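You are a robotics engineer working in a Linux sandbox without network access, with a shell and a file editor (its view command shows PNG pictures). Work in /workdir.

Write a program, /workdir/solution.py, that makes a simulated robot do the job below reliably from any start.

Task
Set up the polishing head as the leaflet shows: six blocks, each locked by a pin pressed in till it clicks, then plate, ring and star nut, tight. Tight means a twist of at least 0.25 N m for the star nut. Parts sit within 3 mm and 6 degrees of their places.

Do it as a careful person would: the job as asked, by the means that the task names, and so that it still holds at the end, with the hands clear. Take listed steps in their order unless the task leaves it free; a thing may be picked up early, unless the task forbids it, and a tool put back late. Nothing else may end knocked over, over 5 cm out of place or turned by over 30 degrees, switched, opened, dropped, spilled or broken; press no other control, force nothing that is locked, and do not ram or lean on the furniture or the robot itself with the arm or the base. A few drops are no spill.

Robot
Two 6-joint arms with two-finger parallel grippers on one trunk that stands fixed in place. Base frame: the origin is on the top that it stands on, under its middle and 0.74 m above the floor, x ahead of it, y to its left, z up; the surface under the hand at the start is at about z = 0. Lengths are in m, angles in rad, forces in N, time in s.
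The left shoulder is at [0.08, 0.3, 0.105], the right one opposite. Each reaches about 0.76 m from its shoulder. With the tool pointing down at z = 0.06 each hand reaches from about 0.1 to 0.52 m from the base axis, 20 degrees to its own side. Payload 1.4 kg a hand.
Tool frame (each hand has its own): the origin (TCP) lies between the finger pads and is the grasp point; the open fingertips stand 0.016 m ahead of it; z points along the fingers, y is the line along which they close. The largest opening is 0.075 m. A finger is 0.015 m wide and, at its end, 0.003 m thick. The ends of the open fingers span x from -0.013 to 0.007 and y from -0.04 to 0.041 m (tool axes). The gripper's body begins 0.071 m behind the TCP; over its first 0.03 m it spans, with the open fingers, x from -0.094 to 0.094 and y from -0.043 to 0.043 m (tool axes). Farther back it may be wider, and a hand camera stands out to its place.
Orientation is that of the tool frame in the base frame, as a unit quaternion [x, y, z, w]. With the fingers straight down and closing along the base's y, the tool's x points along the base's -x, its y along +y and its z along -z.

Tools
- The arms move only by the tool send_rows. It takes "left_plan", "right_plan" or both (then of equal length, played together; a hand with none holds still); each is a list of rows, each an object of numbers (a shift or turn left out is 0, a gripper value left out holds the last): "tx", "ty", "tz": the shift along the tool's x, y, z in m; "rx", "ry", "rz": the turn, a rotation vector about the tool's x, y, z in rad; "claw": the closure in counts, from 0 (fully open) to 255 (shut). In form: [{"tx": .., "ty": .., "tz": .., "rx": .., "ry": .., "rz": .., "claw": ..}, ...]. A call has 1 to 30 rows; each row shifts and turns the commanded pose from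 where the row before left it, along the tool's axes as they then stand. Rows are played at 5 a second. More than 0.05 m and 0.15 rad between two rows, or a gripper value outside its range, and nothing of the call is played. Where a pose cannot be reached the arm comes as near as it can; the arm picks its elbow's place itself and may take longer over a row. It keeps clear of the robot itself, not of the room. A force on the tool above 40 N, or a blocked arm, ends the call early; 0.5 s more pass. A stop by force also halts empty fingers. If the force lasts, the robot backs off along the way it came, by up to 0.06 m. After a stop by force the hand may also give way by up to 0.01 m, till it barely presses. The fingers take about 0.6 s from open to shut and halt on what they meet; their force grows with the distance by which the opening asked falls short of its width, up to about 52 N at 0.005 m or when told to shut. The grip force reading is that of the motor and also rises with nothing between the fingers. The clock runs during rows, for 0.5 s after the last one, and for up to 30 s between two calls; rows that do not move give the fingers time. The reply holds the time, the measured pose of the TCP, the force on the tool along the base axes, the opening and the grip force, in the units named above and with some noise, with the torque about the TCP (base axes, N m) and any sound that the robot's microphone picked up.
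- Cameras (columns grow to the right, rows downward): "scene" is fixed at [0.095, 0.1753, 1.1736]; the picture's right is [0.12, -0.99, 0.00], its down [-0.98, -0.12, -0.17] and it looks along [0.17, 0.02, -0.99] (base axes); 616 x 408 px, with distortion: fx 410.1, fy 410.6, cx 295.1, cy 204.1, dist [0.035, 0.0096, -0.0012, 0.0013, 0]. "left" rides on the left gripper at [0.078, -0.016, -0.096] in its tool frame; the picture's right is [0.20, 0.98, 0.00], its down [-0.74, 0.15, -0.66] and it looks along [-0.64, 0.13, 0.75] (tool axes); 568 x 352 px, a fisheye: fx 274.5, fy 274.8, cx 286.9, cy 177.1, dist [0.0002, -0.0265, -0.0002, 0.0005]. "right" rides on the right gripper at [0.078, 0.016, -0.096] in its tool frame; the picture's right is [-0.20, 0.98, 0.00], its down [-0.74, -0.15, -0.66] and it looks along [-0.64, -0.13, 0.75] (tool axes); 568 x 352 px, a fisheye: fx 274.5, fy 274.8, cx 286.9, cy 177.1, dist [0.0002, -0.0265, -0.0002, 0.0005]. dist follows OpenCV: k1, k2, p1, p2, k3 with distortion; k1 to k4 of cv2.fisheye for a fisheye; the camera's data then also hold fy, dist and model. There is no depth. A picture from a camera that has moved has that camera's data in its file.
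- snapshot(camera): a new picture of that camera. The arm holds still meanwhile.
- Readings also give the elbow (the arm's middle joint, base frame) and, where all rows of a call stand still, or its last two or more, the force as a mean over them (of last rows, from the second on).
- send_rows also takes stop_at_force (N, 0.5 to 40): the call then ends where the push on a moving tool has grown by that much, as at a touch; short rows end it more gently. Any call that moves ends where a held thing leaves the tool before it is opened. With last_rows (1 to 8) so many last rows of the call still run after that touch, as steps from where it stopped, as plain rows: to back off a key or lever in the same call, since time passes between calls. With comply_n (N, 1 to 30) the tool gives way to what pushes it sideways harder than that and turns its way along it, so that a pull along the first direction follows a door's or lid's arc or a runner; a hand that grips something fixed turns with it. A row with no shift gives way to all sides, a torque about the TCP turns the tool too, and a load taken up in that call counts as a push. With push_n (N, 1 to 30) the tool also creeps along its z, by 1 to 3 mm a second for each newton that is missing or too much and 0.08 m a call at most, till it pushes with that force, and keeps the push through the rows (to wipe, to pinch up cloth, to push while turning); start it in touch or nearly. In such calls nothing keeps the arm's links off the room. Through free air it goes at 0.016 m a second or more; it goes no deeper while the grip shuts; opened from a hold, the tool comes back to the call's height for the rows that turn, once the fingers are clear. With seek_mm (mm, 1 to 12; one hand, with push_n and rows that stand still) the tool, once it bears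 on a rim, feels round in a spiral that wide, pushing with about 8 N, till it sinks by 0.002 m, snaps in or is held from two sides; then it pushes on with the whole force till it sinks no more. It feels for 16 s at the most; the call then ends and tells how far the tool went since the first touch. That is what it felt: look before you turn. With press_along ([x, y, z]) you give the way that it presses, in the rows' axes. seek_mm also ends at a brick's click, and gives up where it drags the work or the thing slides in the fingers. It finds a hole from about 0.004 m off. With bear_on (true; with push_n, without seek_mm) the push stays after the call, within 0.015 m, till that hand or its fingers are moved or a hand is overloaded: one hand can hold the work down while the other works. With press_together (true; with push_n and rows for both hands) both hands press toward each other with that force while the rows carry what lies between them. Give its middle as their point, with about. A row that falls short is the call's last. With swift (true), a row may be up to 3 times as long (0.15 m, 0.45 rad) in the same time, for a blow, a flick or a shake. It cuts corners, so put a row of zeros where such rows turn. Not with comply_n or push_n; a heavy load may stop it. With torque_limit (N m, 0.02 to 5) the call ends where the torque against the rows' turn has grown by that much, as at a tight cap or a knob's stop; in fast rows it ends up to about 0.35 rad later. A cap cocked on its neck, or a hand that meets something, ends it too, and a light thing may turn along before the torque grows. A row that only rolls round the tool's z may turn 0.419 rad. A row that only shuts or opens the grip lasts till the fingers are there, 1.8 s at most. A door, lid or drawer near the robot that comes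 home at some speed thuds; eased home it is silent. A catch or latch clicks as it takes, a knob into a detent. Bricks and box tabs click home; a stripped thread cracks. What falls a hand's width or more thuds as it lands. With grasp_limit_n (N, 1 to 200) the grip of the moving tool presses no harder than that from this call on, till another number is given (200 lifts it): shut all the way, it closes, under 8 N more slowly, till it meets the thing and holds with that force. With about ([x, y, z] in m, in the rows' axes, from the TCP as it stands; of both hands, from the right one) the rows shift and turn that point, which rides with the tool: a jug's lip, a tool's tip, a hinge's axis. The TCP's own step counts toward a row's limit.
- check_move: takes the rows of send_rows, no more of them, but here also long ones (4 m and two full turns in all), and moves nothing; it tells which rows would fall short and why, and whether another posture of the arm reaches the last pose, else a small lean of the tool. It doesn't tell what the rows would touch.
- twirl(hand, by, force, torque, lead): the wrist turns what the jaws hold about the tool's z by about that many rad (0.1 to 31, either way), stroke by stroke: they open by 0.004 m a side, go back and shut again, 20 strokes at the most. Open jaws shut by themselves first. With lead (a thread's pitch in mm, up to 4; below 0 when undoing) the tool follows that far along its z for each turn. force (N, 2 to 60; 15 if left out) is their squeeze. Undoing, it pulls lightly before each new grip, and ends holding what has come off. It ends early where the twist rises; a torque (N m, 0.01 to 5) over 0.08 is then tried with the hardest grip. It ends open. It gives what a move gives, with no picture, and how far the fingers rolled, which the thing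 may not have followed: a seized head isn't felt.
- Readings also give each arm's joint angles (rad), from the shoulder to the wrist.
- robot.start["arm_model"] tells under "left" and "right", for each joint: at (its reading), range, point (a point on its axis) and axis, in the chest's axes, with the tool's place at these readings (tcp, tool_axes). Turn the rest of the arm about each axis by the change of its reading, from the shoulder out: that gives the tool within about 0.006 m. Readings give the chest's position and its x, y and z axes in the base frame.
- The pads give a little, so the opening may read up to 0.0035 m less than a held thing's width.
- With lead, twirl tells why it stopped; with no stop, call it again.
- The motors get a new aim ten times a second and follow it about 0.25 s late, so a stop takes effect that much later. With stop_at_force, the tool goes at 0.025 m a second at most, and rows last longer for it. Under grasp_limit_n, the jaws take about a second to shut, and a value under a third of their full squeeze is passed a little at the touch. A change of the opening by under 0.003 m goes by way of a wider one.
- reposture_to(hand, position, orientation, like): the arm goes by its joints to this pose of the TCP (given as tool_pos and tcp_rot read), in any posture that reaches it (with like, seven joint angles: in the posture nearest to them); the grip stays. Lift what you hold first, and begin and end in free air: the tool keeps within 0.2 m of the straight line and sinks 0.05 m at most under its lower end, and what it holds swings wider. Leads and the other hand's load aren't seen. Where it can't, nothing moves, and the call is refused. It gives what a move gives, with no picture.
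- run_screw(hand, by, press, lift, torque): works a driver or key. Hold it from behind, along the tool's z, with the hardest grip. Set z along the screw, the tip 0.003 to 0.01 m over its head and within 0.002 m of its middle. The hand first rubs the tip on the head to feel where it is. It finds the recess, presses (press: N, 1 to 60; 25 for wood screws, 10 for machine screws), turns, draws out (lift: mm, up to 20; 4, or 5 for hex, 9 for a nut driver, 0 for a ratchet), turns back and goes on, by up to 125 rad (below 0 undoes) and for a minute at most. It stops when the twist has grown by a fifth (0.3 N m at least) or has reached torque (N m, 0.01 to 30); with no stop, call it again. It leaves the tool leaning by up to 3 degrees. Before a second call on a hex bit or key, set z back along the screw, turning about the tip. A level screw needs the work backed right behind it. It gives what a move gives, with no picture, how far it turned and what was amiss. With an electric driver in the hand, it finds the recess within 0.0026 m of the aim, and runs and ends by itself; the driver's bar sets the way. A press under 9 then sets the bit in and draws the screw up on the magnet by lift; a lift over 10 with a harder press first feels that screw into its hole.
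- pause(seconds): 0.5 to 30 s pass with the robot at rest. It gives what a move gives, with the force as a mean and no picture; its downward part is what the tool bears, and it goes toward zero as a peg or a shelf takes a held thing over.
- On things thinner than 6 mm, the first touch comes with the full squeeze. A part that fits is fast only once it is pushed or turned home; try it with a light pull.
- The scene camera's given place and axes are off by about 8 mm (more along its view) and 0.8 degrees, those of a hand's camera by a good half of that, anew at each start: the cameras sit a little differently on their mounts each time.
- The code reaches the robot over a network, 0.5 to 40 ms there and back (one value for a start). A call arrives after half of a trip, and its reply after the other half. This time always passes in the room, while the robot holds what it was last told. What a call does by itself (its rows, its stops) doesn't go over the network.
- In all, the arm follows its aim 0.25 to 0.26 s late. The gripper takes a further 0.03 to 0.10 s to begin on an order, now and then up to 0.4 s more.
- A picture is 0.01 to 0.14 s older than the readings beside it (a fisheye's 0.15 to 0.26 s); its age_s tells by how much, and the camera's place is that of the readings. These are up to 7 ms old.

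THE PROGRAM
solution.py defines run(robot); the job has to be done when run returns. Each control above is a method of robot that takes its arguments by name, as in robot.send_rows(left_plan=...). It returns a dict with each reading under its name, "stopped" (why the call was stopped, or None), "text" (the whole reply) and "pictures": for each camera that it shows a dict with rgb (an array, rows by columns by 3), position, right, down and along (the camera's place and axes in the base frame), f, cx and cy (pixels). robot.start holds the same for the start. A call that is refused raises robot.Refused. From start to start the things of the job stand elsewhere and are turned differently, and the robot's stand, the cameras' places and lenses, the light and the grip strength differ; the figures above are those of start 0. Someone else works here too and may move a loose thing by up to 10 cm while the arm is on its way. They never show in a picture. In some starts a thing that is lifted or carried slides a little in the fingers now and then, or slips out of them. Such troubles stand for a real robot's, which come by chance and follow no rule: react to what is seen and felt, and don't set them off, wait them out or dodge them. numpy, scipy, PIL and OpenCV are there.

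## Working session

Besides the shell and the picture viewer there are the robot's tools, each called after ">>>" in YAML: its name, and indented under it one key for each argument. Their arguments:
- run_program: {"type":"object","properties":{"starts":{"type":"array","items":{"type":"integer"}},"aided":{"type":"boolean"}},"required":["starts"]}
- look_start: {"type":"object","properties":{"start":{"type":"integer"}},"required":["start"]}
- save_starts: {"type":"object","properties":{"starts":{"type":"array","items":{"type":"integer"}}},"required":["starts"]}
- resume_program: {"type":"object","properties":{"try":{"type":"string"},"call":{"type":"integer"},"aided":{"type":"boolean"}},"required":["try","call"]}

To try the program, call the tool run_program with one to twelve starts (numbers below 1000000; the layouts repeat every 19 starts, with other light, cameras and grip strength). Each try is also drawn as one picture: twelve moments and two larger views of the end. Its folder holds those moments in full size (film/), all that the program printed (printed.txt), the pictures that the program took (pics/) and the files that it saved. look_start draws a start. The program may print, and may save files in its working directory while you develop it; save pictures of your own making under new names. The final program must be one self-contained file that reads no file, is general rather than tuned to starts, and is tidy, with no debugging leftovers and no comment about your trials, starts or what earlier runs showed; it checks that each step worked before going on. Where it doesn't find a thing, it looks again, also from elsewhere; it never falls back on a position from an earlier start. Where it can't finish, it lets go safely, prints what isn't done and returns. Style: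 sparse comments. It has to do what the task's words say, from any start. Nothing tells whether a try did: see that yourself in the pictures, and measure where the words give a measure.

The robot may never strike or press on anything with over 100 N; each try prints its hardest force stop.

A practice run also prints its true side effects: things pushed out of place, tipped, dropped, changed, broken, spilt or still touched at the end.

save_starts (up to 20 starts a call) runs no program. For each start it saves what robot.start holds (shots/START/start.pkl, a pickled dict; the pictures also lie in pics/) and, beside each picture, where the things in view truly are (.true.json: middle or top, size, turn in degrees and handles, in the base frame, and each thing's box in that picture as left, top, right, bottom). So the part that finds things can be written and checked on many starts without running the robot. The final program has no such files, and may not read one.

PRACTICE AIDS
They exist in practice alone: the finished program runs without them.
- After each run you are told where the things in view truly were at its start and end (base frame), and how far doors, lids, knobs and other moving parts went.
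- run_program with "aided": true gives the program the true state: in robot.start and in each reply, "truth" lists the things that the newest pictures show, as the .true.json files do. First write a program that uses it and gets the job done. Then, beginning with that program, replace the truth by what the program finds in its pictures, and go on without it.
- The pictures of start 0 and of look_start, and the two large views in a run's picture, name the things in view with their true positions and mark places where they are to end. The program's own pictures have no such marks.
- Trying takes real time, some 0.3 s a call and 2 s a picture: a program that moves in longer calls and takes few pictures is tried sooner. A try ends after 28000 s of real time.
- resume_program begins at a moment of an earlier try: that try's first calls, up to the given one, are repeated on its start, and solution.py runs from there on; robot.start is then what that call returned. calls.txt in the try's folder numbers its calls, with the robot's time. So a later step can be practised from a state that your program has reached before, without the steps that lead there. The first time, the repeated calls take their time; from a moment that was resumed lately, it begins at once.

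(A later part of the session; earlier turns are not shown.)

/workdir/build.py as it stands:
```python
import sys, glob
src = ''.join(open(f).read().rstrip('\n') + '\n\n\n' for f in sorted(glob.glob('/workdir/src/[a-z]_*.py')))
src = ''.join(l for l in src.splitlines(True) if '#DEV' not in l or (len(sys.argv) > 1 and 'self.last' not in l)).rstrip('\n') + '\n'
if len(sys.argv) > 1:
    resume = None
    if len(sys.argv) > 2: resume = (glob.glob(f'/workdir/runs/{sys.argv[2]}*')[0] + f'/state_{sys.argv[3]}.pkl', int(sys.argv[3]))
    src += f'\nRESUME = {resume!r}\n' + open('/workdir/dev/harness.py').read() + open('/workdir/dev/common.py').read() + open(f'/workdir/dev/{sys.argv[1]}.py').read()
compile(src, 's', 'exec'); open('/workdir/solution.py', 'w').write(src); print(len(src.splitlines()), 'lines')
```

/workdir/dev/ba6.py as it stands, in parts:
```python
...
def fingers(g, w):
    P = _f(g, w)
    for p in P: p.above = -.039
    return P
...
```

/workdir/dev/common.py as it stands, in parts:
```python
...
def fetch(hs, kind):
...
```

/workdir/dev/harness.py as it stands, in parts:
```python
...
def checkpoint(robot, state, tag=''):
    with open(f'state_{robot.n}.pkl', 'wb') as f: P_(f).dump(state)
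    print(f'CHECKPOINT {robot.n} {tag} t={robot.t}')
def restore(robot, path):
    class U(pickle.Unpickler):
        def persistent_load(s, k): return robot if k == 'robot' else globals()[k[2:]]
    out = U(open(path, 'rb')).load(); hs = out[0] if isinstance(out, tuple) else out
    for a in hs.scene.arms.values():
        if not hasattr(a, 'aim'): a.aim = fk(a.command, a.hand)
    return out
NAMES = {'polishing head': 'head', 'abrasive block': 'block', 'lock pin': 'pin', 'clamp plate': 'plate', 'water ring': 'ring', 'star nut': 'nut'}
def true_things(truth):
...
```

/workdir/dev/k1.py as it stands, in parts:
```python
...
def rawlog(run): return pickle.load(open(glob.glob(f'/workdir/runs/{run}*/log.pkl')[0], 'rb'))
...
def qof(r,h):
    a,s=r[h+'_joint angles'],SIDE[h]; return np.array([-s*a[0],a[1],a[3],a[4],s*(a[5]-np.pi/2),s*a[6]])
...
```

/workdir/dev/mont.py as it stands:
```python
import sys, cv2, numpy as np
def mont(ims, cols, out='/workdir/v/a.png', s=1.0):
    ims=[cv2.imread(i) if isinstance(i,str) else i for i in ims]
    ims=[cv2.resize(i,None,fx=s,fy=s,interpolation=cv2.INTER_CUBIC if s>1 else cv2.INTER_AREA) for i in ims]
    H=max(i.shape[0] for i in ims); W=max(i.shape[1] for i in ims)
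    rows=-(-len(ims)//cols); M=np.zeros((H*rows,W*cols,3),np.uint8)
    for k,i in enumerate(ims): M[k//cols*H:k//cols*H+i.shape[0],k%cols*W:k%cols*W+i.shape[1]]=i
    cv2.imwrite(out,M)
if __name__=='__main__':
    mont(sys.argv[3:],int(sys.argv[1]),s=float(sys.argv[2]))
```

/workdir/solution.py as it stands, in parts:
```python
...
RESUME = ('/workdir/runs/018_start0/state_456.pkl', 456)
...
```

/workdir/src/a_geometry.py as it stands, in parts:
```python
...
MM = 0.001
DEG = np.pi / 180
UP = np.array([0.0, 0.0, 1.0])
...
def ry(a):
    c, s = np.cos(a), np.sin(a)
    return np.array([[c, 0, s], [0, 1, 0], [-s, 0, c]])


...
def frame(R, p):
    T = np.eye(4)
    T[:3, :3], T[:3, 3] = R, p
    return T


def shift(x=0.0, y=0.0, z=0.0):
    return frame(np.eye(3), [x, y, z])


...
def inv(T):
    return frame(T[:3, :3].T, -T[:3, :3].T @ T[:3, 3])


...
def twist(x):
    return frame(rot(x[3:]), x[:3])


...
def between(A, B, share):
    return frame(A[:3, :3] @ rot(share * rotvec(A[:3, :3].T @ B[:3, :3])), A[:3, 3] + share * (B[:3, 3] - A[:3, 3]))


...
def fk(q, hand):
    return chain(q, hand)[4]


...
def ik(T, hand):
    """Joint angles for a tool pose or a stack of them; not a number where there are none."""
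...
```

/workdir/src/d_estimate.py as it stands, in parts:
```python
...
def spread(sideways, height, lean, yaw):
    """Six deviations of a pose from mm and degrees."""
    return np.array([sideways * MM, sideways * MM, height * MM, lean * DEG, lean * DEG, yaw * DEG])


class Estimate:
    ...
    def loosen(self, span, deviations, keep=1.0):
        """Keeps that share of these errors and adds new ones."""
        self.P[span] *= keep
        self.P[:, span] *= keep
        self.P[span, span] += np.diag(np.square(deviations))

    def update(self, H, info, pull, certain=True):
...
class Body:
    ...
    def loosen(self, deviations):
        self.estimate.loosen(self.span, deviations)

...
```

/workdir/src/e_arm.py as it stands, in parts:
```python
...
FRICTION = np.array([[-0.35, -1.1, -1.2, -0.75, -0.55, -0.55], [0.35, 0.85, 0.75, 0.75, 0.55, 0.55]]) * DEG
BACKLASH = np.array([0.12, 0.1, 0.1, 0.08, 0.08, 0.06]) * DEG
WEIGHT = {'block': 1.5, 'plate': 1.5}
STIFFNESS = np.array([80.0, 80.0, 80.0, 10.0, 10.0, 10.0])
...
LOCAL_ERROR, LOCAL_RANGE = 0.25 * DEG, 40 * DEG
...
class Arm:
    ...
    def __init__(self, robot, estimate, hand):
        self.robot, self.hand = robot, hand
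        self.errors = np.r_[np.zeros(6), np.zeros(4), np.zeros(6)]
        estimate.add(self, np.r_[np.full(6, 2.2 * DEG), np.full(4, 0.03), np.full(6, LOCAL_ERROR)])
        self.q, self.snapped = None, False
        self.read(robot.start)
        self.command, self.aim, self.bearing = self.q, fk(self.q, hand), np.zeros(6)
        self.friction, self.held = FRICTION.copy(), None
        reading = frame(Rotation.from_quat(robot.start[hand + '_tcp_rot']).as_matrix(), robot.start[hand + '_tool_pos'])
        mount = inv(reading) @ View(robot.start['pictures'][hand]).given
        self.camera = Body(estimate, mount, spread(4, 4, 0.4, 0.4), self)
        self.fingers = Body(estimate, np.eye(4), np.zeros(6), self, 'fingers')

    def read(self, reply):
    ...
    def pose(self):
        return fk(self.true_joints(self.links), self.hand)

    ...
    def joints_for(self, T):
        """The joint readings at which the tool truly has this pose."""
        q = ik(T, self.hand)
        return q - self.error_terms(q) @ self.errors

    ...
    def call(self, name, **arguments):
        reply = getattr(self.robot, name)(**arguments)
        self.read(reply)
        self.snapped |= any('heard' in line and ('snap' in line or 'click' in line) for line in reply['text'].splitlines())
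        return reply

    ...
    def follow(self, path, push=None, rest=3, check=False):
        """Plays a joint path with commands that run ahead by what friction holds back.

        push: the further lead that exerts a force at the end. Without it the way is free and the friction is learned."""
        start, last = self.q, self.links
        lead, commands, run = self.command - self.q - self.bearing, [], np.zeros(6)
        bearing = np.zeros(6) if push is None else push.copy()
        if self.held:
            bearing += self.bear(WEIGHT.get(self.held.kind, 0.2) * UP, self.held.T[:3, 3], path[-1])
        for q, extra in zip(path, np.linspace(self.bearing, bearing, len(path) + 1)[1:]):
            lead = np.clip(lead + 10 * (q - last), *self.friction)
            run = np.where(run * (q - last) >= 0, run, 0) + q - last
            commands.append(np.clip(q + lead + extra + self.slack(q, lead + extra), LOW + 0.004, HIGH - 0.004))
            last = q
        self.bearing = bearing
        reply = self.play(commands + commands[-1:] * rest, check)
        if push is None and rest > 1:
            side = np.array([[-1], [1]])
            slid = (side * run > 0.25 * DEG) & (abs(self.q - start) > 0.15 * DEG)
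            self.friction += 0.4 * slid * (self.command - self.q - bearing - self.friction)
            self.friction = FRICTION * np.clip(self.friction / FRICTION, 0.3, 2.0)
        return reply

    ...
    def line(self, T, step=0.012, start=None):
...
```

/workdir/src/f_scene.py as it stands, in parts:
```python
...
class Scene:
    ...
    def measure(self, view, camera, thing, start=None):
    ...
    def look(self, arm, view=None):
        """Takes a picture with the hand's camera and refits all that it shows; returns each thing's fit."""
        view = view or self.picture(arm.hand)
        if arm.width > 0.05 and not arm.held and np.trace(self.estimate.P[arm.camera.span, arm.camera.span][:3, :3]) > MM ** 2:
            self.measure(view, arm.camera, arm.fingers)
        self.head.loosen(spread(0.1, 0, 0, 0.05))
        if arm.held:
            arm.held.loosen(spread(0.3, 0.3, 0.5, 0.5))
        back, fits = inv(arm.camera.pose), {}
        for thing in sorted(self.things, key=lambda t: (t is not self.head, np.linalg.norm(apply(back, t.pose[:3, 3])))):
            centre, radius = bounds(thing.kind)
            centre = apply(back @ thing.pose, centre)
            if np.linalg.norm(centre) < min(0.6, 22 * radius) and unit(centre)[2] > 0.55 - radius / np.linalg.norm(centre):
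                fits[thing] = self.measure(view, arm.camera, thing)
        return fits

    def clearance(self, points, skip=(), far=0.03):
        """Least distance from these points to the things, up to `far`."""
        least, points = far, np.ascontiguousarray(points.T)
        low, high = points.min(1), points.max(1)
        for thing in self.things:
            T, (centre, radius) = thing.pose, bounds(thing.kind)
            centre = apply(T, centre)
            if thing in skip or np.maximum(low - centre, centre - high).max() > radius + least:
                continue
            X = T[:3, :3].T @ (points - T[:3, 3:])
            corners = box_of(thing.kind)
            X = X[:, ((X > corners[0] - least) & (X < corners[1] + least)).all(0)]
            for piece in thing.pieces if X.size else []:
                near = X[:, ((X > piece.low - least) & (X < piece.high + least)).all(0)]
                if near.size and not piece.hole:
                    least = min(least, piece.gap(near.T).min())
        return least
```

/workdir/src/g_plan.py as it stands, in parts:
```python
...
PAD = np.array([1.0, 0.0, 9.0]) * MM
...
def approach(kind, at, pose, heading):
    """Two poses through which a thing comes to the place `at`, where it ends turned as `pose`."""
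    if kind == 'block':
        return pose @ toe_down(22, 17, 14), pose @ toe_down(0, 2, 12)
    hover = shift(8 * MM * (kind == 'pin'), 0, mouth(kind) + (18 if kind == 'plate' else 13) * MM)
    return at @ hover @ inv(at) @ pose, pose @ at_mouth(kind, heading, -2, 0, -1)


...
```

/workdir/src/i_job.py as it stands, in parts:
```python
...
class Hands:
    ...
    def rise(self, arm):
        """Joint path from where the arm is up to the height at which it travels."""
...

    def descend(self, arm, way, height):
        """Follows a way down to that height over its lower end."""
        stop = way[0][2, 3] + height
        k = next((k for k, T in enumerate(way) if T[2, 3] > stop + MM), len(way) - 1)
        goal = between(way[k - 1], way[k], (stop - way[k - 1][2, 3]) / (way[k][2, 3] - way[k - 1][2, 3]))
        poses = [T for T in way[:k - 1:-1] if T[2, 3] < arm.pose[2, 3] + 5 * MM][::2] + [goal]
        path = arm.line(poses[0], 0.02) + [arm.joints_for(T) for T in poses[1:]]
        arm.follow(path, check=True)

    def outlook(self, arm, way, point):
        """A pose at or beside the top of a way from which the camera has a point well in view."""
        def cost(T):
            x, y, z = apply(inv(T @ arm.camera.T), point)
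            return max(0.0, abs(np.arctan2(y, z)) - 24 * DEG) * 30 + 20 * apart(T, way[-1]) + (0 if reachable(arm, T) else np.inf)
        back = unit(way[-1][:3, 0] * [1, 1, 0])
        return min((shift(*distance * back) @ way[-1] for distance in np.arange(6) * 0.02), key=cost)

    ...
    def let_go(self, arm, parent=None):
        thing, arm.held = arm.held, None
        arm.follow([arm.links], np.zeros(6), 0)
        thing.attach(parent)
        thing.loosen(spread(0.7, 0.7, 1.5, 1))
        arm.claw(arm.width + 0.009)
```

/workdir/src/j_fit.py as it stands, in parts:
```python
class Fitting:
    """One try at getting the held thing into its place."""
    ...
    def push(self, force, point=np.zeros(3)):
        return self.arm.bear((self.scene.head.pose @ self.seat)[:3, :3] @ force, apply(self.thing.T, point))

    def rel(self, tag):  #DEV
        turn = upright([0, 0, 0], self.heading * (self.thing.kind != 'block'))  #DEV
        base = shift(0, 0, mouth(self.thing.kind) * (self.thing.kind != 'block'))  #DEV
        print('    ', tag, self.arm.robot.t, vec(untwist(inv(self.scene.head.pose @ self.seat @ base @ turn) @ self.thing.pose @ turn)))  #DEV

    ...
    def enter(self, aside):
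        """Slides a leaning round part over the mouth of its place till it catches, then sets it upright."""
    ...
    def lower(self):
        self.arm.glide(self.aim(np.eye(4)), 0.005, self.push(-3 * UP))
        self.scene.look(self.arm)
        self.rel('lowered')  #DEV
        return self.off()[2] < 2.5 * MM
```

>>> resume_program:
  try: "runs/018_start0"
  call: 456

```text
start 0: the program ran to its end; ended at 883 s after 35 calls; force stops 0; side effects: ph plate is still touched; picture: runs/020_start0/film.png
truly, at the start (base frame, m): polishing head middle [0.336, 0.141, 0.04], turned -85.0 degrees; abrasive block middle [0.255, 0.341, 0.029], turned 178.0 degrees; abrasive block middle [0.133, 0.468, 0.029], turned 149.0 degrees; abrasive block middle [0.264, 0.606, 0.029], turned 96.0 degrees; abrasive block middle [0.408, 0.356, 0.029], turned 40.0 degrees; abrasive block middle [0.347, 0.472, 0.029], turned -40.0 degrees; abrasive block middle [0.462, 0.475, 0.029], turned 94.0 degrees; clamp plate middle [0.438, -0.139, 0.008], turned -13.0 degrees; water ring middle [0.468, -0.241, 0.006], turned -103.0 degrees; lock pin middle [0.179, -0.07, 0.021], turned -109.0 degrees; lock pin middle [0.161, -0.121, 0.021], turned -109.0 degrees; lock pin middle [0.292, -0.329, 0.017], turned -169.0 degrees; lock pin middle [0.23, -0.088, 0.021], turned -109.0 degrees; lock pin middle [0.212, -0.139, 0.021], turned -109.0 degrees; lock pin middle [0.315, -0.252, 0.017], turned 117.0 degrees; star nut middle [0.403, -0.335, 0.008], turned -25.0 degrees
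truly, at the end (base frame, m): polishing head middle [0.336, 0.141, 0.04], turned -85.0 degrees; abrasive block middle [0.263, 0.175, 0.061], turned 155.0 degrees; abrasive block middle [0.403, 0.187, 0.061], turned 35.0 degrees; abrasive block middle [0.41, 0.106, 0.061], turned -25.0 degrees; abrasive block middle [0.343, 0.058, 0.061], turned -86.0 degrees; abrasive block middle [0.27, 0.094, 0.061], turned -145.0 degrees; abrasive block middle [0.33, 0.222, 0.061], turned 95.0 degrees; clamp plate middle [0.337, 0.138, 0.129], turned 31.0 degrees; water ring middle [0.468, -0.241, 0.006], turned -103.0 degrees; lock pin middle [0.164, 0.207, 0.014], turned -72.0 degrees; lock pin middle [0.347, 0.012, 0.053], turned -116.0 degrees; lock pin middle [0.234, 0.069, 0.059], turned -124.0 degrees; lock pin middle [0.443, 0.215, 0.05], turned -5.0 degrees; lock pin middle [0.454, 0.085, 0.05], turned -65.0 degrees; lock pin middle [0.123, 0.222, 0.012], turned 11.0 degrees; star nut middle [0.403, -0.335, 0.008], turned -25.0 degrees
removed
removed
MOVE 7 [ 0.44 -0.14] right 0 tilt 29.99999999999999 0.036000000000000004 0.2s
  [462] look right 0.5s pl7:0.96/1 nu13:0.85/1 pi9:0.73/2 ri8:0.90/2 bl4:0.59/1! bl3:0.50/1! pi12:0.64/0 bl2:0.14/0!
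  [465] look right 0.3s pl7:0.94/2 ri8:1.00/2 pi12:0.83/1 bl3:0.61/2
   grip miss [-0.9  2.   0.4  0.3 -0.1  0.4] gap 12.0
   width 0.0352 miss [-0.3  0.8  0.4  0.2 -0.2  0.3]
CHECKPOINT 473  t=858.7
  [476] look right 0.6s he0:0.75/1 pl7:0.88/1 bl5:1.00/1 bl4:0.98/1 bl3:0.74/1 bl1:0.85/1 pi12:1.00/0
  [479] look right 0.7s he0:0.87/0 bl4:0.92/1 bl5:0.96/1 pl7:0.17/1! bl3:0.71/1 bl1:0.79/1 pi12:0.90/0 bl2:0.72/0 bl6:0.86/1
     hover 867.0 [-1.7 -2.   2.6 -0.1  2.1 -0. ]
  [481] look right 0.5s bl4:0.89/1 bl5:1.00/1 pl7:0.20/1! bl3:0.64/1 bl1:0.71/1 pi12:0.91/1! bl2:0.67/0! bl6:0.81/1
     seen 870.1 [-0.9 -1.8  1.1  0.3 -8.9  0.2]
     settled 874.6 [-0.7 -0.9  0.7  0.5 -9.1  0.2]
     down 875.7 [-0.  -0.2  2.1  0.  -9.9  0.4]
     slid 876.9 [ 2.9  0.3  0.9  0.4 -9.7  0. ]
     upright 879.2 [ 4.6  0.6 -0.2  0.9 -1.6  0.2]
  [488] look right 0.8s he0:0.65/1! bl5:1.00/2 bl4:0.93/1 pl7:0.22/1! bl1:0.94/1 bl3:0.65/1 pi12:0.85/1 bl6:0.93/0 bl2:0.62/0
     seen 879.2 [ 3.1 -1.9  0.7  0.7 -1.5 -0.1]
  [491] look right 0.7s he0:0.88/0 pl7:0.24/2! bl4:1.00/2 bl5:1.00/0! bl3:0.84/1 bl1:0.80/1 pi12:0.94/0
Traceback (most recent call last):
  File "solution.py", line 1365, in run
    try: main(robot)
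         ~~~~^^^^^^^
  File "solution.py", line 1392, in main
    f = Fitting(hs, arm, 0)
  File "solution.py", line 1247, in __init__
    self.seat, self.heading = hands.bring(arm, place)
                              ~~~~~~~~~~~^^^^^^^^^^^^
  File "solution.py", line 1230, in bring
    self.sight(arm, thing)
    ~~~~~~~~~~^^^^^^^^^^^^
  File "solution.py", line 1193, in sight
    raise Trouble(f'the {thing.kind} is not where it was')
<run_path>.Trouble: the plate is not where it was

END calls 491 sim 882.7 real 79 waiting 73
```

```bash
cd /workdir/dev && python3 mont.py 2 0.75 ../runs/020_start0/fit_04{65,76,79,81,88,91}.jpg
```

```text
(no output)
```

View /workdir/v/a.png

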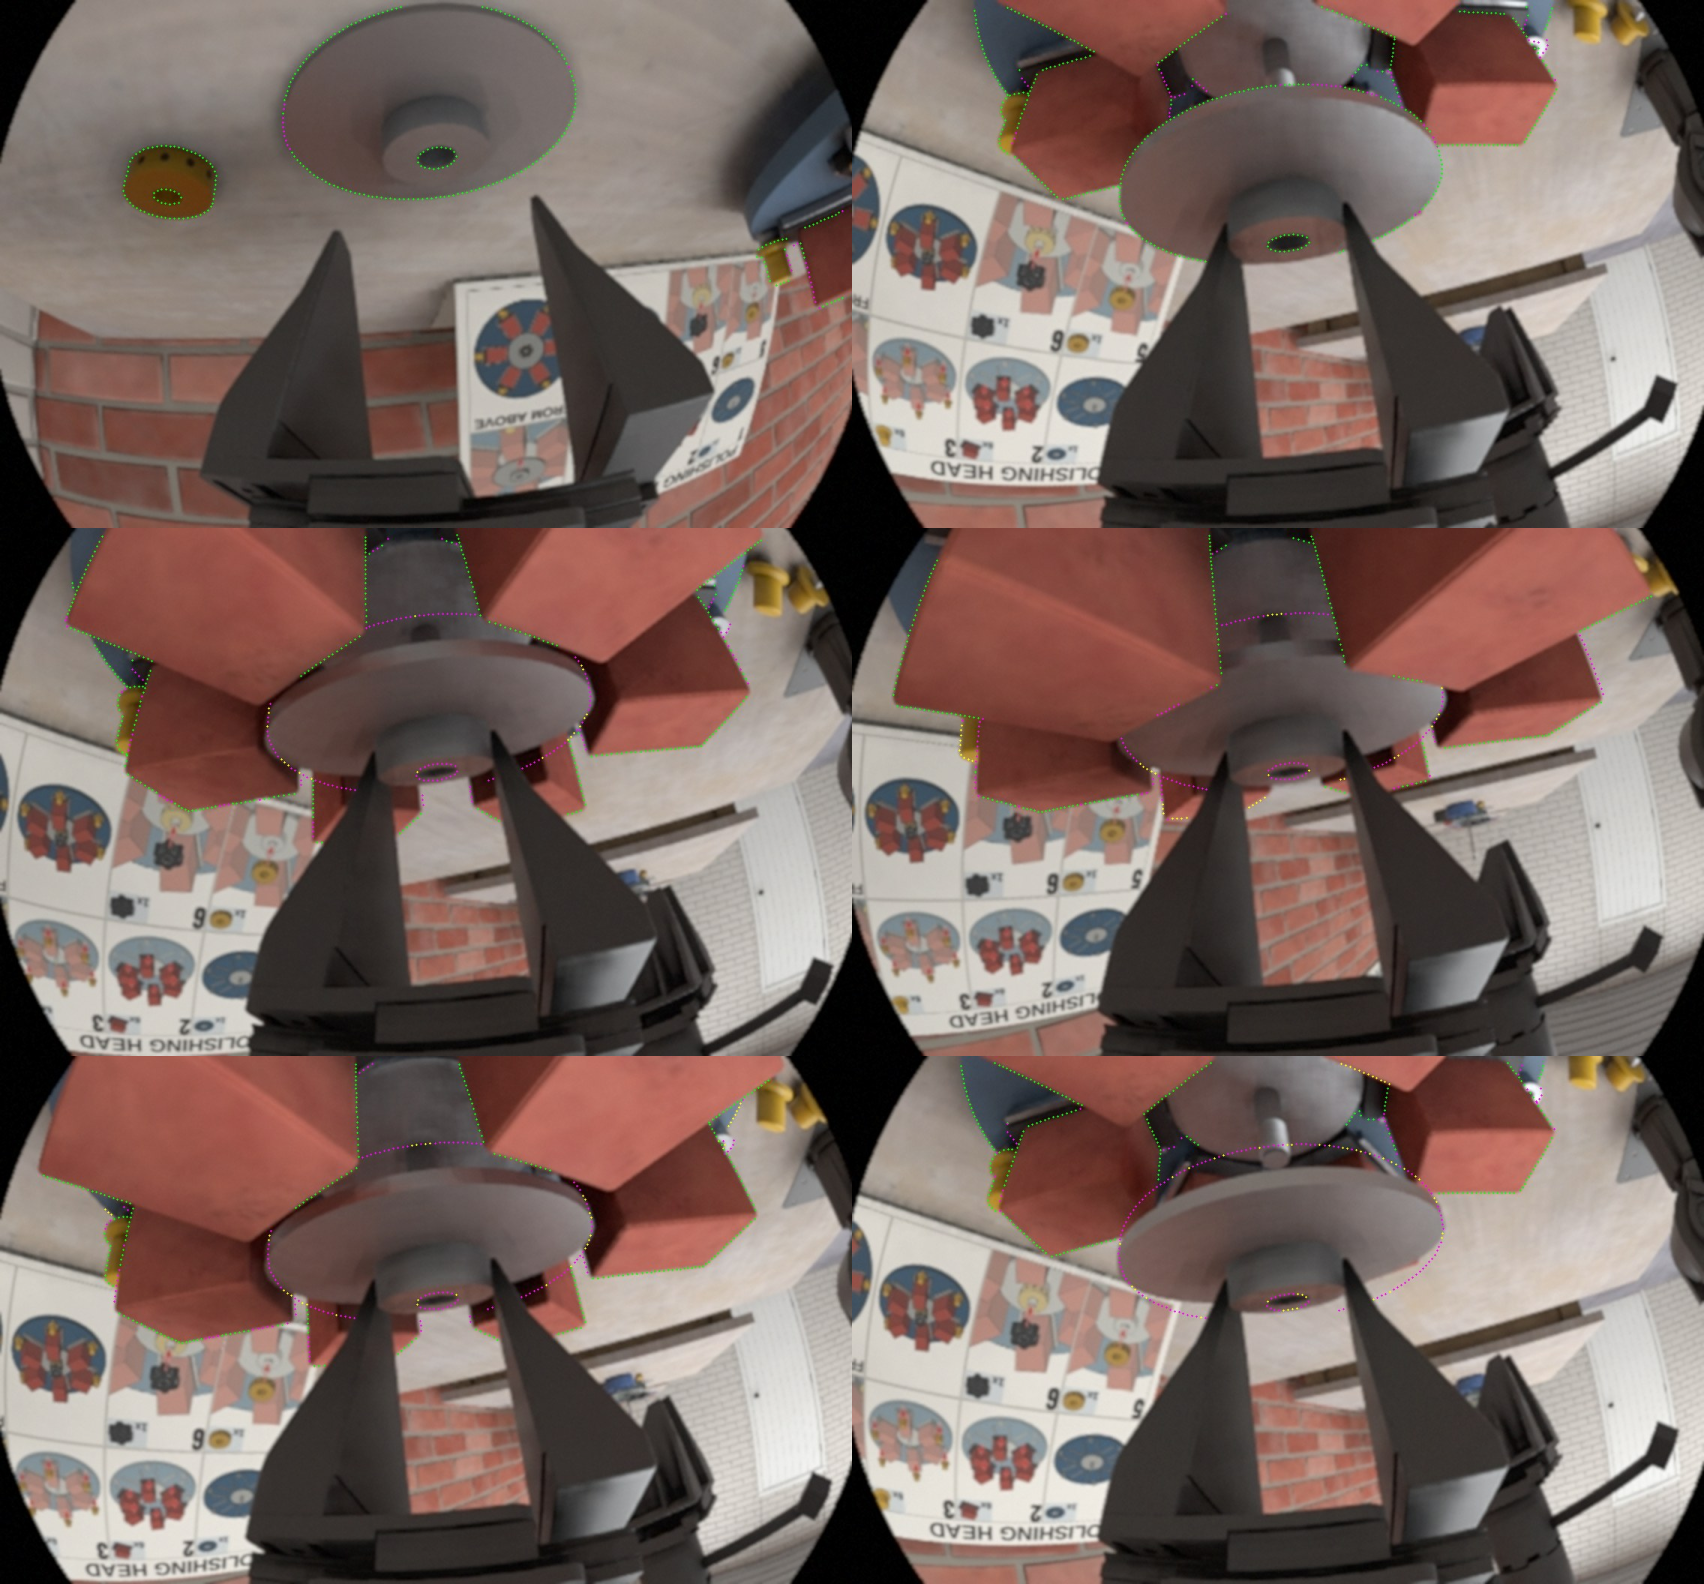

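```bash
cd /workdir/dev && cat > k8.py <<'E'
from k1 import *
run,st,base,hand=sys.argv[1],sys.argv[2],int(sys.argv[3]),sys.argv[4]
hs=restore(None,glob.glob(f'/workdir/runs/{st}*/state_{base}.pkl')[0]); hs=hs[0] if isinstance(hs,tuple) else hs; arm=hs.scene.arms[hand]; cmd=fk(arm.command,hand); q0=arm.q
print(np.degrees(arm.friction))
K=('tx','ty','tz','rx','ry','rz')
for i,(name,kw,r) in enumerate(rawlog(run)):
    n=i+base
    if name=='reposture_to' and kw['hand']==hand: cmd=frame(Rotation.from_quat(kw['orientation']).as_matrix(),kw['position'])
    if name=='send_rows' and hand+'_plan' in kw:
        A=np.array([[row.get(k,0) for k in K] for row in kw[hand+'_plan']]); P=[]
        for a in A: cmd=cmd@twist(a); P.append(ik(cmd,hand))
        q=qof(r,hand); lag=ik(cmd,hand)-q
        print(n,len(A),'q',np.degrees(q).round(0),'moved',np.degrees(q-q0).round(1),'last',np.degrees(P[-1]-P[max(-len(P),-6)]).round(1)[1:4],'lag',np.degrees(lag).round(1),r.get(hand+'_mean force')); q0=q
E
python3 k8.py 020 018 456 right; cat /tmp/a.txt
```

```text
[[-0.18 -0.99 -1.14 -0.28 -0.21 -0.82]
 [ 0.7   0.26  0.8   0.84  0.49  0.58]]
457 2 q [-17. -15. 113.  69.   0.   0.] moved [-0.2 -0.2  0.5  0.1 -0.1 -0.1] last [0. 0. 0.] lag [-0.  -0.4 -0.   0.7  0.5  0.6] [0.03, -0.12, 0.17]
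461 14 q [ 22.  -5. 109.  45.   1.   3.] moved [ 39.6  10.2  -3.3 -23.9   1.2   3. ] last [ 0.8 -0.2 -1.9] lag [ 1.2  0.1 -0.8 -0.5 -0.3  0.3] [-3.74, -1.91, -2.31]
464 11 q [ 23.  15. 107.  27.   0.   2.] moved [  0.7  20.3  -2.7 -17.6  -1.2  -1.2] last [ 2.1  6.6 -8.7] lag [ 0.7 -0.1  1.4 -0.5  0.1 -0.6] [0.37, -0.08, 1.95]
466 4 q [ 23.  16. 107.  28.   0.   2.] moved [0.2 0.8 0.1 0.5 0.  0. ] last [0. 0. 0.] lag [ 1.  -0.   0.9  0.9  0.3 -0.6] [-1.24, -1.44, 0.95]
467 4 q [ 23.  16. 107.  28.   0.   2.] moved [ 0.1  0.   0.  -0.4  0.1  0. ] last [0. 0. 0.] lag [ 0.9 -0.   0.9 -0.3  0.2 -0.7] [-0.55, -0.81, 1.11]
468 7 q [ 23.  17. 111.  21.  -0.   2.] moved [ 0.   1.4  4.  -6.2 -0.4  0. ] last [ 0.7  2.1 -3.2] lag [ 0.9  0.2  1.4 -0.7 -0.1 -0.7] [0.75, -0.02, 2.19]
469 4 q [ 23.  17. 111.  21.  -0.   2.] moved [0.  0.1 0.  0.1 0.1 0. ] last [0. 0. 0.] lag [ 0.9  0.1  1.2  1.   0.3 -0.7] [0.02, -0.39, 1.76]
470 4 q [ 23.  17. 111.  21.  -0.   2.] moved [0. 0. 0. 0. 0. 0.] last [0. 0. 0.] lag [ 0.9  0.1  1.2  0.9  0.3 -0.7] [0.49, -0.17, 1.6]
471 4 q [ 23.  17. 111.  21.  -0.   2.] moved [0. 0. 0. 0. 0. 0.] last [0. 0. 0.] lag [ 0.9  0.1  1.2  0.9  0.3 -0.7] [0.05, -0.15, 1.54]
472 4 q [ 23.  17. 111.  21.  -0.   2.] moved [ 0.   0.   0.1  0.  -0.1  0. ] last [0. 0. 0.] lag [ 0.9  0.1  1.1  0.9  0.4 -0.7] [0.08, -0.32, 1.54]
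473 2 q [ 23.  17. 111.  21.  -0.   2.] moved [ 0.1  0.   0.   0.   0.1 -0.1] last [0. 0. 0.] lag [ 0.8  0.1  1.1  0.9  0.3 -0.6] [-0.86, -1.06, 2.52]
475 26 q [57. 43. 42. 67.  7. 14.] moved [ 33.4  25.4 -69.4  45.1   6.5  12.1] last [ 2.  -3.3  1.2] lag [ 0.9 -0.9 -0.6 -1.   0.8  0.5] [-5.55, -7.53, -7.46]
478 6 q [57. 42. 52. 58.  7. 14.] moved [ 0.  -0.6 10.3 -8.8  0.6 -0.3] last [ -4.4  14.5 -10.3] lag [ 0.8 -3.3  1.1 -1.5  1.  -1. ] [5.37, 7.46, 1.18]
480 9 q [55. 30. 77. 35. 10. 13.] moved [ -1.6 -12.7  25.2 -23.1   3.3  -0.6] last [-3.8  7.3 -7.1] lag [ 0.2 -2.9  1.  -1.1  0.2 -1. ] [3.03, 6.98, 0.36]
482 4 q [55. 30. 77. 35. 10. 13.] moved [0.1 0.  0.1 0.  0.1 0. ] last [0. 0. 0.] lag [ 0.8 -2.9  0.9  0.1 -0.1 -0.6] [3.62, 5.91, -1.23]
483 4 q [55. 30. 77. 34. 10. 13.] moved [ 0.1 -0.1  0.  -0.1  0.   0. ] last [0. 0. 0.] lag [ 0.7 -2.9  0.9  0.1 -0.1 -0.1] [4.4, 6.6, -0.57]
484 4 q [55. 30. 77. 34. 10. 13.] moved [-0.1  0.   0.2 -0.1  0.   0.1] last [0. 0. 0.] lag [ 0.8 -2.9  0.7  0.2 -0.1  0.6] [4.29, 7.35, -0.04]
485 3 q [55. 29. 79. 33. 10. 13.] moved [ 0.2 -0.7  1.4 -1.4 -0.2  0. ] last [0.2 1.  0.8] lag [ 0.8 -1.3  1.6  1.4 -0.8 -0.7] None
486 3 q [55. 30. 77. 34. 10. 13.] moved [ 0.1  1.1 -1.5  0.6  0.  -0.6] last [ 0.6 -1.1 -0.3] lag [ 1.   1.1 -1.1  0.2 -0.6 -0.7] None
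487 9 q [56. 39. 59. 51.  9. 14.] moved [  0.8   9.3 -18.2  17.   -1.8   0.9] last [ 3.7 -6.9  6.9] lag [ 0.9  1.2 -0.9  2.4 -1.4  0.5] [-4.76, -6.29, -1.85]
490 10 q [56. 43. 42. 66.  8. 14.] moved [  0.1   3.9 -17.5  15.1  -0.8   0.2] last [ 1.7 -6.4  4.7] lag [ 1.1  0.3 -3.   0.5 -0.2  0.4] [-5.12, -8.33, -7.69]
1 33s blL10:0.5/12 blL20:0.1/11 blL10:0.3/12 blL10:0.4/8 blL10:0.3/12 blL12>relay(0.30,0.50) blL10:0.2/12 piL15:2.8/6 piL12:2.3/4 piR12:1.4/8 piL15:1.1/7 piL8:0.8/8 piL0:0.5/9 plR30:1.4/5 riR30:1.4/5 nuR22>relay(0.18,0.06) nuL0:1.8/4
2 34s blL20:0.2/12 blL10:0.7/12 blL10:0.4/8 blL20:0.2/11 blL10:0.2/12 blL20:0.2/12 piR8:1.0/8 piR0:1.4/5 piR30:1.2/5 piR8:0.7/8 plR15:0.3/8 riR15:0.8/5 nuR0:2.2/4
3 48s blL10:0.3/12 blL20:0.2/11 blL10:0.2/12 blL10:0.3/12 blL10:0.1/12 blL25>relay(0.20,0.58) blL10:0.3/12 piL15:2.6/6 piL15:1.0/7 piR12:1.2/6 piL0:0.6/9 piL0:0.5/9 **pin STUCK** plL22:0.3/8 riR30:1.1/5 nuR15>relay(0.18,0.02) nuL0:1.8/4
4 50s blL10:0.3/12 blL10:0.4/8 blL10:0.3/12 blL20:0.1/11 blL20:0.1/12 blL10:0.4/8 piL22:3.5/4 piL15:2.8/6 piL30:1.6/5 piR30:1.1/5 piL8:1.3/8 piL0:0.5/9 plL22:0.3/8 riR22>relay(0.18,0.00) riL8:0.8/5 nuR22>relay(0.20,0.04) nuL0:1.9/4
5 40s blL10:0.6/12 blL30:0.1/12 blL10:0.3/12 blL10:0.3/12 blL10:0.3/12 blL20:0.1/12 piL15:3.0/6 piL12:2.4/4 piL15:1.4/7 piR12:1.0/8 piL8:0.9/8 piL0:0.6/9 plL30:0.5/7 riR30:1.1/5 nuR22>relay(0.18,0.02) nuL0:2.1/4
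6 34s blL10:0.3/12 blL20:0.2/11 blL20:0.2/12 blL10:0.2/12 blL10:0.3/12 blL10:0.1/12 piR12:2.1/6 piR30:1.1/5 piR0:2.4/5 piL15:0.8/7 piL15:1.2/7 plR22:0.4/8 riR22:0.9/5 nuR15>relay(0.14,-0.04) nuL0:1.7/4
```

```bash
cd /workdir && cat > dev/ed.py <<'E'
def sub(f, a, b):
    s = open(f).read(); assert s.count(a) == 1, (f, a, s.count(a)); open(f, 'w').write(s.replace(a, b))
def cut(f, a, b, new):
    s = open(f).read(); i = s.index(a); j = s.index(b, i) if b else len(s); open(f, 'w').write(s[:i] + new + s[j:])
E
python3 - <<'E'
exec(open('dev/ed.py').read())
f='src/e_arm.py'
sub(f,"WEIGHT = {'block': 1.5, 'plate': 1.5}","WEIGHT = {'block': 1.5, 'pin': 0.3, 'plate': 3.0, 'ring': 0.6, 'nut': 0.3}")
sub(f,"WEIGHT.get(self.held.kind, 0.2)","WEIGHT[self.held.kind]")
sub(f,"self.friction, self.held = FRICTION.copy(), None","self.friction, self.drag, self.held = FRICTION.copy(), np.zeros((2, 6)), None")
sub(f,"        bearing = np.zeros(6) if push is None else push.copy()\n","        self.drag *= np.exp(-(np.linalg.norm(path[-1] - start) / LOCAL_RANGE) ** 2)\n        band, bearing = np.sort(self.friction + self.drag, 0), np.zeros(6) if push is None else push.copy()\n")
sub(f,"*self.friction)\n","*band)\n")
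cut(f,"            self.friction += 0.4 * slid","        return reply","""            error = slid * np.clip(self.command - self.q - bearing - band, -1.5 * DEG, 1.5 * DEG)
            self.friction = FRICTION * np.clip((self.friction + 0.25 * error) / FRICTION, 0.4, 1.8)
            self.drag = np.clip(self.drag + 0.6 * error, -1.5 * DEG, 1.5 * DEG)
""")
f='src/i_job.py'
cut(f,"    def descend(","    def outlook(",'''    def descend(self, arm, way, height):
        """Follows a way down to that height over its lower end. A halt on the way shows how far the arm sags there."""
        for stop in way[0][2, 3] + height + np.array([0.02, 0.0]):
            k = next((k for k, T in enumerate(way) if T[2, 3] > stop + MM), len(way) - 1)
            goal = between(way[k - 1], way[k], min(1.0, (stop - way[k - 1][2, 3]) / (way[k][2, 3] - way[k - 1][2, 3])))
            poses = [T for T in way[:k - 1:-1] if T[2, 3] < arm.pose[2, 3] + 5 * MM] + [goal]
            arm.follow(arm.line(poses[0], 0.015) + [arm.joints_for(T) for T in poses[1:]], check=True)

''')
f='src/f_scene.py'
sub(f,"                fits[thing] = self.measure(view, arm.camera, thing)\n","                fits[thing] = self.measure(view, arm.camera, thing)\n        if arm.held and fits[arm.held].seen >= 20 and not fits[arm.held].good:\n            fits[arm.held] = self.refit_held(view, arm)\n")
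sub(f,"    def clearance(",'''    def refit_held(self, view, arm):
        """Looks for a thing that has slid or swung in the fingers."""
        thing, starts = arm.held, []
        thing.loosen(spread(3, 3, 6, 6))
        for swing, slide in itertools.product((0, -10, 10, -22, 22), (0, 5, 11)):
            starts.append(inv(arm.camera.T) @ frame(ry(swing * DEG), PAD + slide * MM * UP) @ shift(*-PAD) @ thing.T)
        fit = max((self.fit(view, arm.camera, thing, start) for start in starts), key=lambda fit: fit.good * fit.count)
        if fit.good:
            self.estimate.update(*fit.update, certain=False)
        return self.measure(view, arm.camera, thing)

    def clearance(''')
sub('src/g_plan.py',"(18 if kind == 'plate' else 13)","(22 if kind == 'plate' else 14)")
sub('dev/harness.py',"    return out\n","        if not hasattr(a, 'drag'): a.drag = np.zeros((2, 6))\n    return out\n")
E
cat > dev/x12.py <<'E'
def main(robot):
    hs, m = restore(robot, RESUME[0]); sc = hs.scene
    for kind in ('plate', 'ring'):
        m = m or fetch(hs, kind); arm = m.arm
        for aside in (0, 0, 1.5, -1.5):
            f = Fitting(hs, arm, 0)
            if f.enter(aside) and f.lower(): break
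        hs.let_go(arm, sc.head); m.thing.place = 0; m = None
        arm.follow(hs.rise(arm)[:3]); sc.look(arm); f.rel('left'); checkpoint(robot, hs)
E
python3 build.py x12 020 473; cat /tmp/a.txt | tail -12
```

```text
1408 lines
1 33s blL10:0.5/12 blL20:0.1/11 blL10:0.3/12 blL10:0.4/8 blL10:0.3/12 blL12>relay(0.30,0.50) blL10:0.2/12 piL15:2.8/6 piL12:2.3/4 piR12:1.4/8 piL15:1.1/7 piL8:0.8/8 piL0:0.5/9 plR30:1.4/5 riR30:1.4/5 nuR22>relay(0.18,0.06) nuL0:1.8/4
2 34s blL20:0.2/12 blL10:0.7/12 blL10:0.4/8 blL20:0.2/11 blL10:0.2/12 blL20:0.2/12 piR8:1.0/8 piR0:1.4/5 piR30:1.2/5 piR8:0.7/8 plR15:0.3/8 riR15:0.8/5 nuR0:2.2/4
3 48s blL10:0.3/12 blL20:0.2/11 blL10:0.2/12 blL10:0.3/12 blL10:0.1/12 blL25>relay(0.20,0.58) blL10:0.3/12 piL15:2.6/6 piL15:1.0/7 piR12:1.2/6 piL0:0.6/9 piL0:0.5/9 **pin STUCK** plL22:0.3/8 riR30:1.1/5 nuR15>relay(0.18,0.02) nuL0:1.8/4
4 50s blL10:0.3/12 blL10:0.4/8 blL10:0.3/12 blL20:0.1/11 blL20:0.1/12 blL10:0.4/8 piL22:3.5/4 piL15:2.8/6 piL30:1.6/5 piR30:1.1/5 piL8:1.3/8 piL0:0.5/9 plL22:0.3/8 riR22>relay(0.18,0.00) riL8:0.8/5 nuR22>relay(0.20,0.04) nuL0:1.9/4
5 40s blL10:0.6/12 blL30:0.1/12 blL10:0.3/12 blL10:0.3/12 blL10:0.3/12 blL20:0.1/12 piL15:3.0/6 piL12:2.4/4 piL15:1.4/7 piR12:1.0/8 piL8:0.9/8 piL0:0.6/9 plL30:0.5/7 riR30:1.1/5 nuR22>relay(0.18,0.02) nuL0:2.1/4
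6 34s blL10:0.3/12 blL20:0.2/11 blL20:0.2/12 blL10:0.2/12 blL10:0.3/12 blL10:0.1/12 piR12:2.1/6 piR30:1.1/5 piR0:2.4/5 piL15:0.8/7 piL15:1.2/7 plR22:0.4/8 riR22:0.9/5 nuR15>relay(0.14,-0.04) nuL0:1.7/4
7 46s blL10:0.4/12 blL10:0.4/12 blL20:0.2/11 blL20:0.2/12 blL10:0.4/12 blL20:0.1/12 piL22:3.5/4 piL15:1.6/7 piL30:0.9/5 piR12:0.8/8 piL12:0.7/8 piR30:1.0/5 plR22:0.5/8 riR22:1.0/5 nuR15>relay(0.16,-0.02) nuL0:2.4/4
8 46s blL10:0.3/12 blL30:0.1/12 blL10:0.3/12 blL10:0.4/8 blL10:0.2/12 blL10:0.3/12 piL15:3.1/6 piL30:2.3/3 piR12:1.0/8 piL15:1.0/7 piL0:0.5/9 piR30:1.1/5 plR22:0.7/8 riR22:1.1/5 nuR15>relay(0.16,0.00) nuL0:1.7/4
```

>>> resume_program:
  try: "runs/020_start0"
  call: 473

```text
start 0: the program ran to its end; ended at 909 s after 36 calls; force stops 0; side effects: ph plate is still touched; picture: runs/021_start0/film.png
truly, at the start (base frame, m): polishing head middle [0.336, 0.141, 0.04], turned -85.0 degrees; abrasive block middle [0.255, 0.341, 0.029], turned 178.0 degrees; abrasive block middle [0.133, 0.468, 0.029], turned 149.0 degrees; abrasive block middle [0.264, 0.606, 0.029], turned 96.0 degrees; abrasive block middle [0.408, 0.356, 0.029], turned 40.0 degrees; abrasive block middle [0.347, 0.472, 0.029], turned -40.0 degrees; abrasive block middle [0.462, 0.475, 0.029], turned 94.0 degrees; clamp plate middle [0.438, -0.139, 0.008], turned -13.0 degrees; water ring middle [0.468, -0.241, 0.006], turned -103.0 degrees; lock pin middle [0.179, -0.07, 0.021], turned -109.0 degrees; lock pin middle [0.161, -0.121, 0.021], turned -109.0 degrees; lock pin middle [0.292, -0.329, 0.017], turned -169.0 degrees; lock pin middle [0.23, -0.088, 0.021], turned -109.0 degrees; lock pin middle [0.212, -0.139, 0.021], turned -109.0 degrees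; lock pin middle [0.315, -0.252, 0.017], turned 117.0 degrees; star nut middle [0.403, -0.335, 0.008], turned -25.0 degrees
truly, at the end (base frame, m): polishing head middle [0.336, 0.141, 0.04], turned -85.0 degrees; abrasive block middle [0.263, 0.175, 0.061], turned 155.0 degrees; abrasive block middle [0.404, 0.188, 0.061], turned 36.0 degrees; abrasive block middle [0.41, 0.106, 0.061], turned -25.0 degrees; abrasive block middle [0.343, 0.058, 0.061], turned -86.0 degrees; abrasive block middle [0.27, 0.094, 0.061], turned -145.0 degrees; abrasive block middle [0.33, 0.222, 0.061], turned 95.0 degrees; clamp plate middle [0.343, 0.14, 0.098], turned 25.0 degrees; water ring middle [0.468, -0.241, 0.006], turned -103.0 degrees; lock pin middle [0.164, 0.207, 0.014], turned -72.0 degrees; lock pin middle [0.347, 0.012, 0.053], turned -116.0 degrees; lock pin middle [0.234, 0.069, 0.059], turned -124.0 degrees; lock pin middle [0.443, 0.215, 0.05], turned -5.0 degrees; lock pin middle [0.454, 0.085, 0.05], turned -65.0 degrees; lock pin middle [0.123, 0.222, 0.012], turned 11.0 degrees; star nut middle [0.403, -0.335, 0.008], turned -25.0 degrees
  [476] look right 0.6s he0:0.71/1 pl7:0.90/1 bl4:1.00/1 bl1:0.81/1 bl3:0.76/1 pi12:1.00/0
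  [481] look right 1.9s he0:0.75/1 pl7:0.89/0 bl5:1.00/1 bl4:0.97/1 bl3:0.81/1 bl1:0.74/1 pi12:0.85/1 bl2:0.71/0 bl6:0.84/0
     hover 868.7 [-2.8 -1.9  9.5  0.6  4.7 -0.3]
  [483] look right 0.6s bl4:0.94/1 bl5:0.90/2 pl7:0.86/0 bl3:0.64/1 bl1:0.71/1 bl2:0.78/0 bl6:0.65/1!
     seen 873.2 [-2.8 -2.   0.9  0.6 -8.7  0.2]
     settled 877.8 [-2.9 -1.5  1.1  0.7 -8.8  0.3]
     down 878.9 [-1.8 -0.2  1.7  0.6 -9.3  0.1]
     slid 880.2 [ 0.6  1.3 -8.2  0.8 -8.3  0.2]
     upright 882.4 [ -0.4   0.9 -15.9   1.1   0.9   0.4]
  [490] look right 0.7s bl5:0.88/1 bl4:0.89/2 pl7:0.64/0 bl1:0.78/2 bl3:0.53/0! bl6:0.69/0 bl2:0.43/0!
     seen 882.4 [ -1.3  -0.1 -14.9   0.8   0.8   0.5]
  [492] look right 0.6s bl5:0.87/1 bl4:0.87/1 pl7:0.76/1 bl1:0.78/0 bl3:0.48/0! bl2:0.12/0! bl6:0.47/0!
     lowered 885.2 [ -0.6  -0.2 -33.7   0.6  -0.4   0.3]
  [495] look right 0.5s he0:0.88/1 pl7:0.97/1 bl4:1.00/1 bl3:0.82/1 bl1:0.79/1 pi12:1.00/1 bl2:0.84/0 bl6:0.89/0
  [500] look right 0.7s he0:0.76/0 pl7:0.85/0 bl4:0.98/1 bl5:1.00/1 bl3:0.64/1 bl1:0.70/1 pi12:0.85/1 bl2:0.73/0! bl6:1.00/0
     hover 892.7 [-0.2 -3.4 16.4 -0.1  0.8 -0.4]
  [502] look right 2.0s bl4:0.82/1 bl5:0.88/1 pl7:0.86/0 bl3:0.58/0! bl1:0.73/1 pi12:1.00/1 bl6:0.71/1
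     seen 895.5 [-5.4 -9.9 11.9 -0.5  0.3 -0.5]
     settled 901.6 [ 0.2 -5.4 12.5 -0.4 -3.   0.5]
     down 904.6 [  1.4  -7.3  12.2  -1.1 -11.1   0.6]
     slid 906.9 [  4.5  -4.1  12.1  -1.2 -10.8   0.2]
     upright 909.4 [ 3.5 -5.1 12.1 -1.5 -1.8  0.6]
  [509] look right 1.3s bl4:0.96/1 bl5:1.00/0 pl7:0.95/0 bl3:0.66/0 bl1:0.91/1 pi12:1.00/0! bl2:0.77/0! bl6:1.00/1
     seen 909.4 [-0.4 -6.6 12.4 -2.3  9.8  0.3]
Traceback (most recent call last):
  File "solution.py", line 1380, in run
    try: main(robot)
         ~~~~^^^^^^^
  File "solution.py", line 1405, in main
    f = Fitting(hs, arm, 0)
  File "solution.py", line 1261, in __init__
    self.seat, self.heading = hands.bring(arm, place)
                              ~~~~~~~~~~~^^^^^^^^^^^^
  File "solution.py", line 1241, in bring
    raise Trouble(f'the {thing.kind} cannot be fitted as it is held')
<run_path>.Trouble: the plate cannot be fitted as it is held

END calls 509 sim 909.4 real 159 waiting 149
```

```bash
cd /workdir/dev && python3 k8.py 021 020 473 right; python3 mont.py 2 0.6 ../runs/021_start0/fit_0{481,490,492,502}.jpg
```

```text
[[-0.18 -0.99 -1.02 -0.52 -0.17 -0.72]
 [ 0.7   0.26  1.2   0.86  0.17  0.46]]
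475 27 q [57. 43. 39. 67.  6. 14.] moved [ 33.5  25.4 -71.6  45.8   6.4  12. ] last [ 1.6 -2.9  1. ] lag [ 0.8 -0.9 -0.7 -1.1  1.1  0.5] [-5.36, -8.27, -8.33]
478 5 q [56. 43. 42. 65.  7. 14.] moved [-0.7  0.6  2.6 -2.   1.1 -0.2] last [-3.   6.9 -4.7] lag [ 0.5 -2.8  1.1 -2.5  1.  -1. ] [2.72, 4.29, -0.22]
480 6 q [56. 42. 52. 58.  7. 13.] moved [ 0.4 -1.8  9.6 -7.3  0.  -0.4] last [-2.   8.2 -6.2] lag [ 1.  -3.6  0.1 -1.9  1.  -0.9] [6.04, 8.42, -0.09]
482 10 q [55. 27. 83. 28. 11. 13.] moved [ -1.7 -15.   31.5 -29.5   3.8  -0.5] last [-3.6  7.5 -8.1] lag [ 0.3 -3.3  0.3 -2.5 -0.  -0.9] [3.52, 6.88, -1.24]
484 4 q [55. 27. 83. 28. 11. 13.] moved [ 0.2 -0.1  0.   0.   0.1  0.1] last [0. 0. 0.] lag [ 0.8 -3.5  0.3 -1.3 -0.1  0.1] [5.02, 7.26, -2.04]
485 4 q [55. 27. 83. 28. 11. 13.] moved [-0.1  0.   0.1  0.   0.   0.1] last [0. 0. 0.] lag [ 0.9 -3.5  0.2 -1.3 -0.   0.5] [4.86, 7.44, -2.22]
486 4 q [55. 27. 83. 28. 11. 13.] moved [0. 0. 0. 0. 0. 0.] last [0. 0. 0.] lag [ 0.9 -3.5  0.2 -1.4  0.   0.6] [5.02, 7.33, -2.38]
487 3 q [55. 26. 84. 28. 11. 12.] moved [ 0.2 -0.3  0.8 -0.9 -0.3 -0.5] last [0.3 1.  0.6] lag [ 0.9 -2.2  1.5 -0.5 -1.  -0.8] None
488 4 q [55. 28. 83. 28. 11. 12.] moved [ 0.3  1.8 -1.   0.2 -0.1 -0.1] last [ 0.7 -1.  -1. ] lag [ 1.  -0.3 -1.3 -1.1 -0.7 -0.8] None
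489 8 q [56. 37. 67. 44.  9. 14.] moved [  0.8   8.7 -16.1  16.5  -2.2   1.2] last [ 3.4 -7.1  7.7] lag [ 0.9 -0.7 -1.4  1.3 -1.1  0.3] [-4.68, -5.86, -6.23]
491 8 q [56. 36. 73. 37.  9. 13.] moved [ 0.1 -1.2  6.5 -6.7 -0.2 -0.4] last [-0.1  2.4 -2.7] lag [ 0.9 -1.3  1.1 -0.7 -0.8 -1. ] [2.09, 3.46, -0.55]
494 13 q [56. 38. 49. 59.  8. 13.] moved [ -0.1   2.6 -24.5  21.9  -0.7  -0.2] last [ 1.3 -5.8  4. ] lag [ 1.1 -0.7 -1.2 -1.1 -0.2 -0.8] [-5.08, -8.07, -7.41]
497 5 q [56. 38. 53. 57.  8. 14.] moved [ 0.  -0.2  3.8 -2.1  0.   0.9] last [-3.1  5.6 -4. ] lag [ 0.9 -3.   0.1 -2.4  0.6  0.1] [3.86, 4.7, -0.33]
499 5 q [56. 37. 58. 52.  8. 14.] moved [ 0.  -0.5  5.6 -5.5  0.  -0.4] last [-0.5  3.1 -2.6] lag [ 0.9 -3.9  0.6 -2.6  0.5 -0.9] [5.26, 7.69, -0.2]
501 8 q [54. 26. 82. 30. 10. 13.] moved [ -1.6 -11.3  23.4 -22.1   1.7  -0.4] last [-3.8  8.6 -8.9] lag [ 0.5 -3.2  1.3 -3.5  1.5 -1.1] [4.26, 5.75, 0.56]
503 4 q [55. 26. 82. 28. 10. 13.] moved [ 0.3  0.   0.7 -1.6  0.5 -0.1] last [0. 0. 0.] lag [ 1.1 -1.   1.7 -3.2  1.9 -1.2] [2.01, 1.53, 2.47]
504 4 q [55. 25. 84. 26. 10. 13.] moved [ 0.  -0.6  1.6 -1.9  0.3  0. ] last [0. 0. 0.] lag [ 1.3 -1.8  1.4 -2.3  2.3 -1.2] [3.68, 3.05, 3.42]
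505 4 q [55. 25. 86. 24. 11. 13.] moved [ 0.  -1.   1.7 -1.9  0.5  0. ] last [0. 0. 0.] lag [ 1.2 -2.6  1.2 -1.3  2.5 -1.2] [5.35, 5.02, 1.55]
506 12 q [54. 20. 98.  9. 13. 12.] moved [ -0.8  -4.9  12.4 -15.1   1.7  -0.5] last [-1.   4.7 -4.4] lag [ 0.8 -1.4  2.4  0.9  1.3 -2.3] None
507 9 q [55. 20. 97. 10. 12. 12.] moved [ 0.7  0.7 -1.1  0.5 -1.1 -0.6] last [ 0.8 -0.5 -0. ] lag [ 1.2  1.4 -0.8 -0.3  0.1 -1.8] None
508 10 q [56. 26. 83. 27.  9. 14.] moved [  0.9   5.8 -14.   17.   -2.3   1.8] last [ 2.2 -3.9  5.3] lag [ 1.   1.4  0.1  0.8 -0.1 -0.7] [-5.29, -7.38, 1.27]
```

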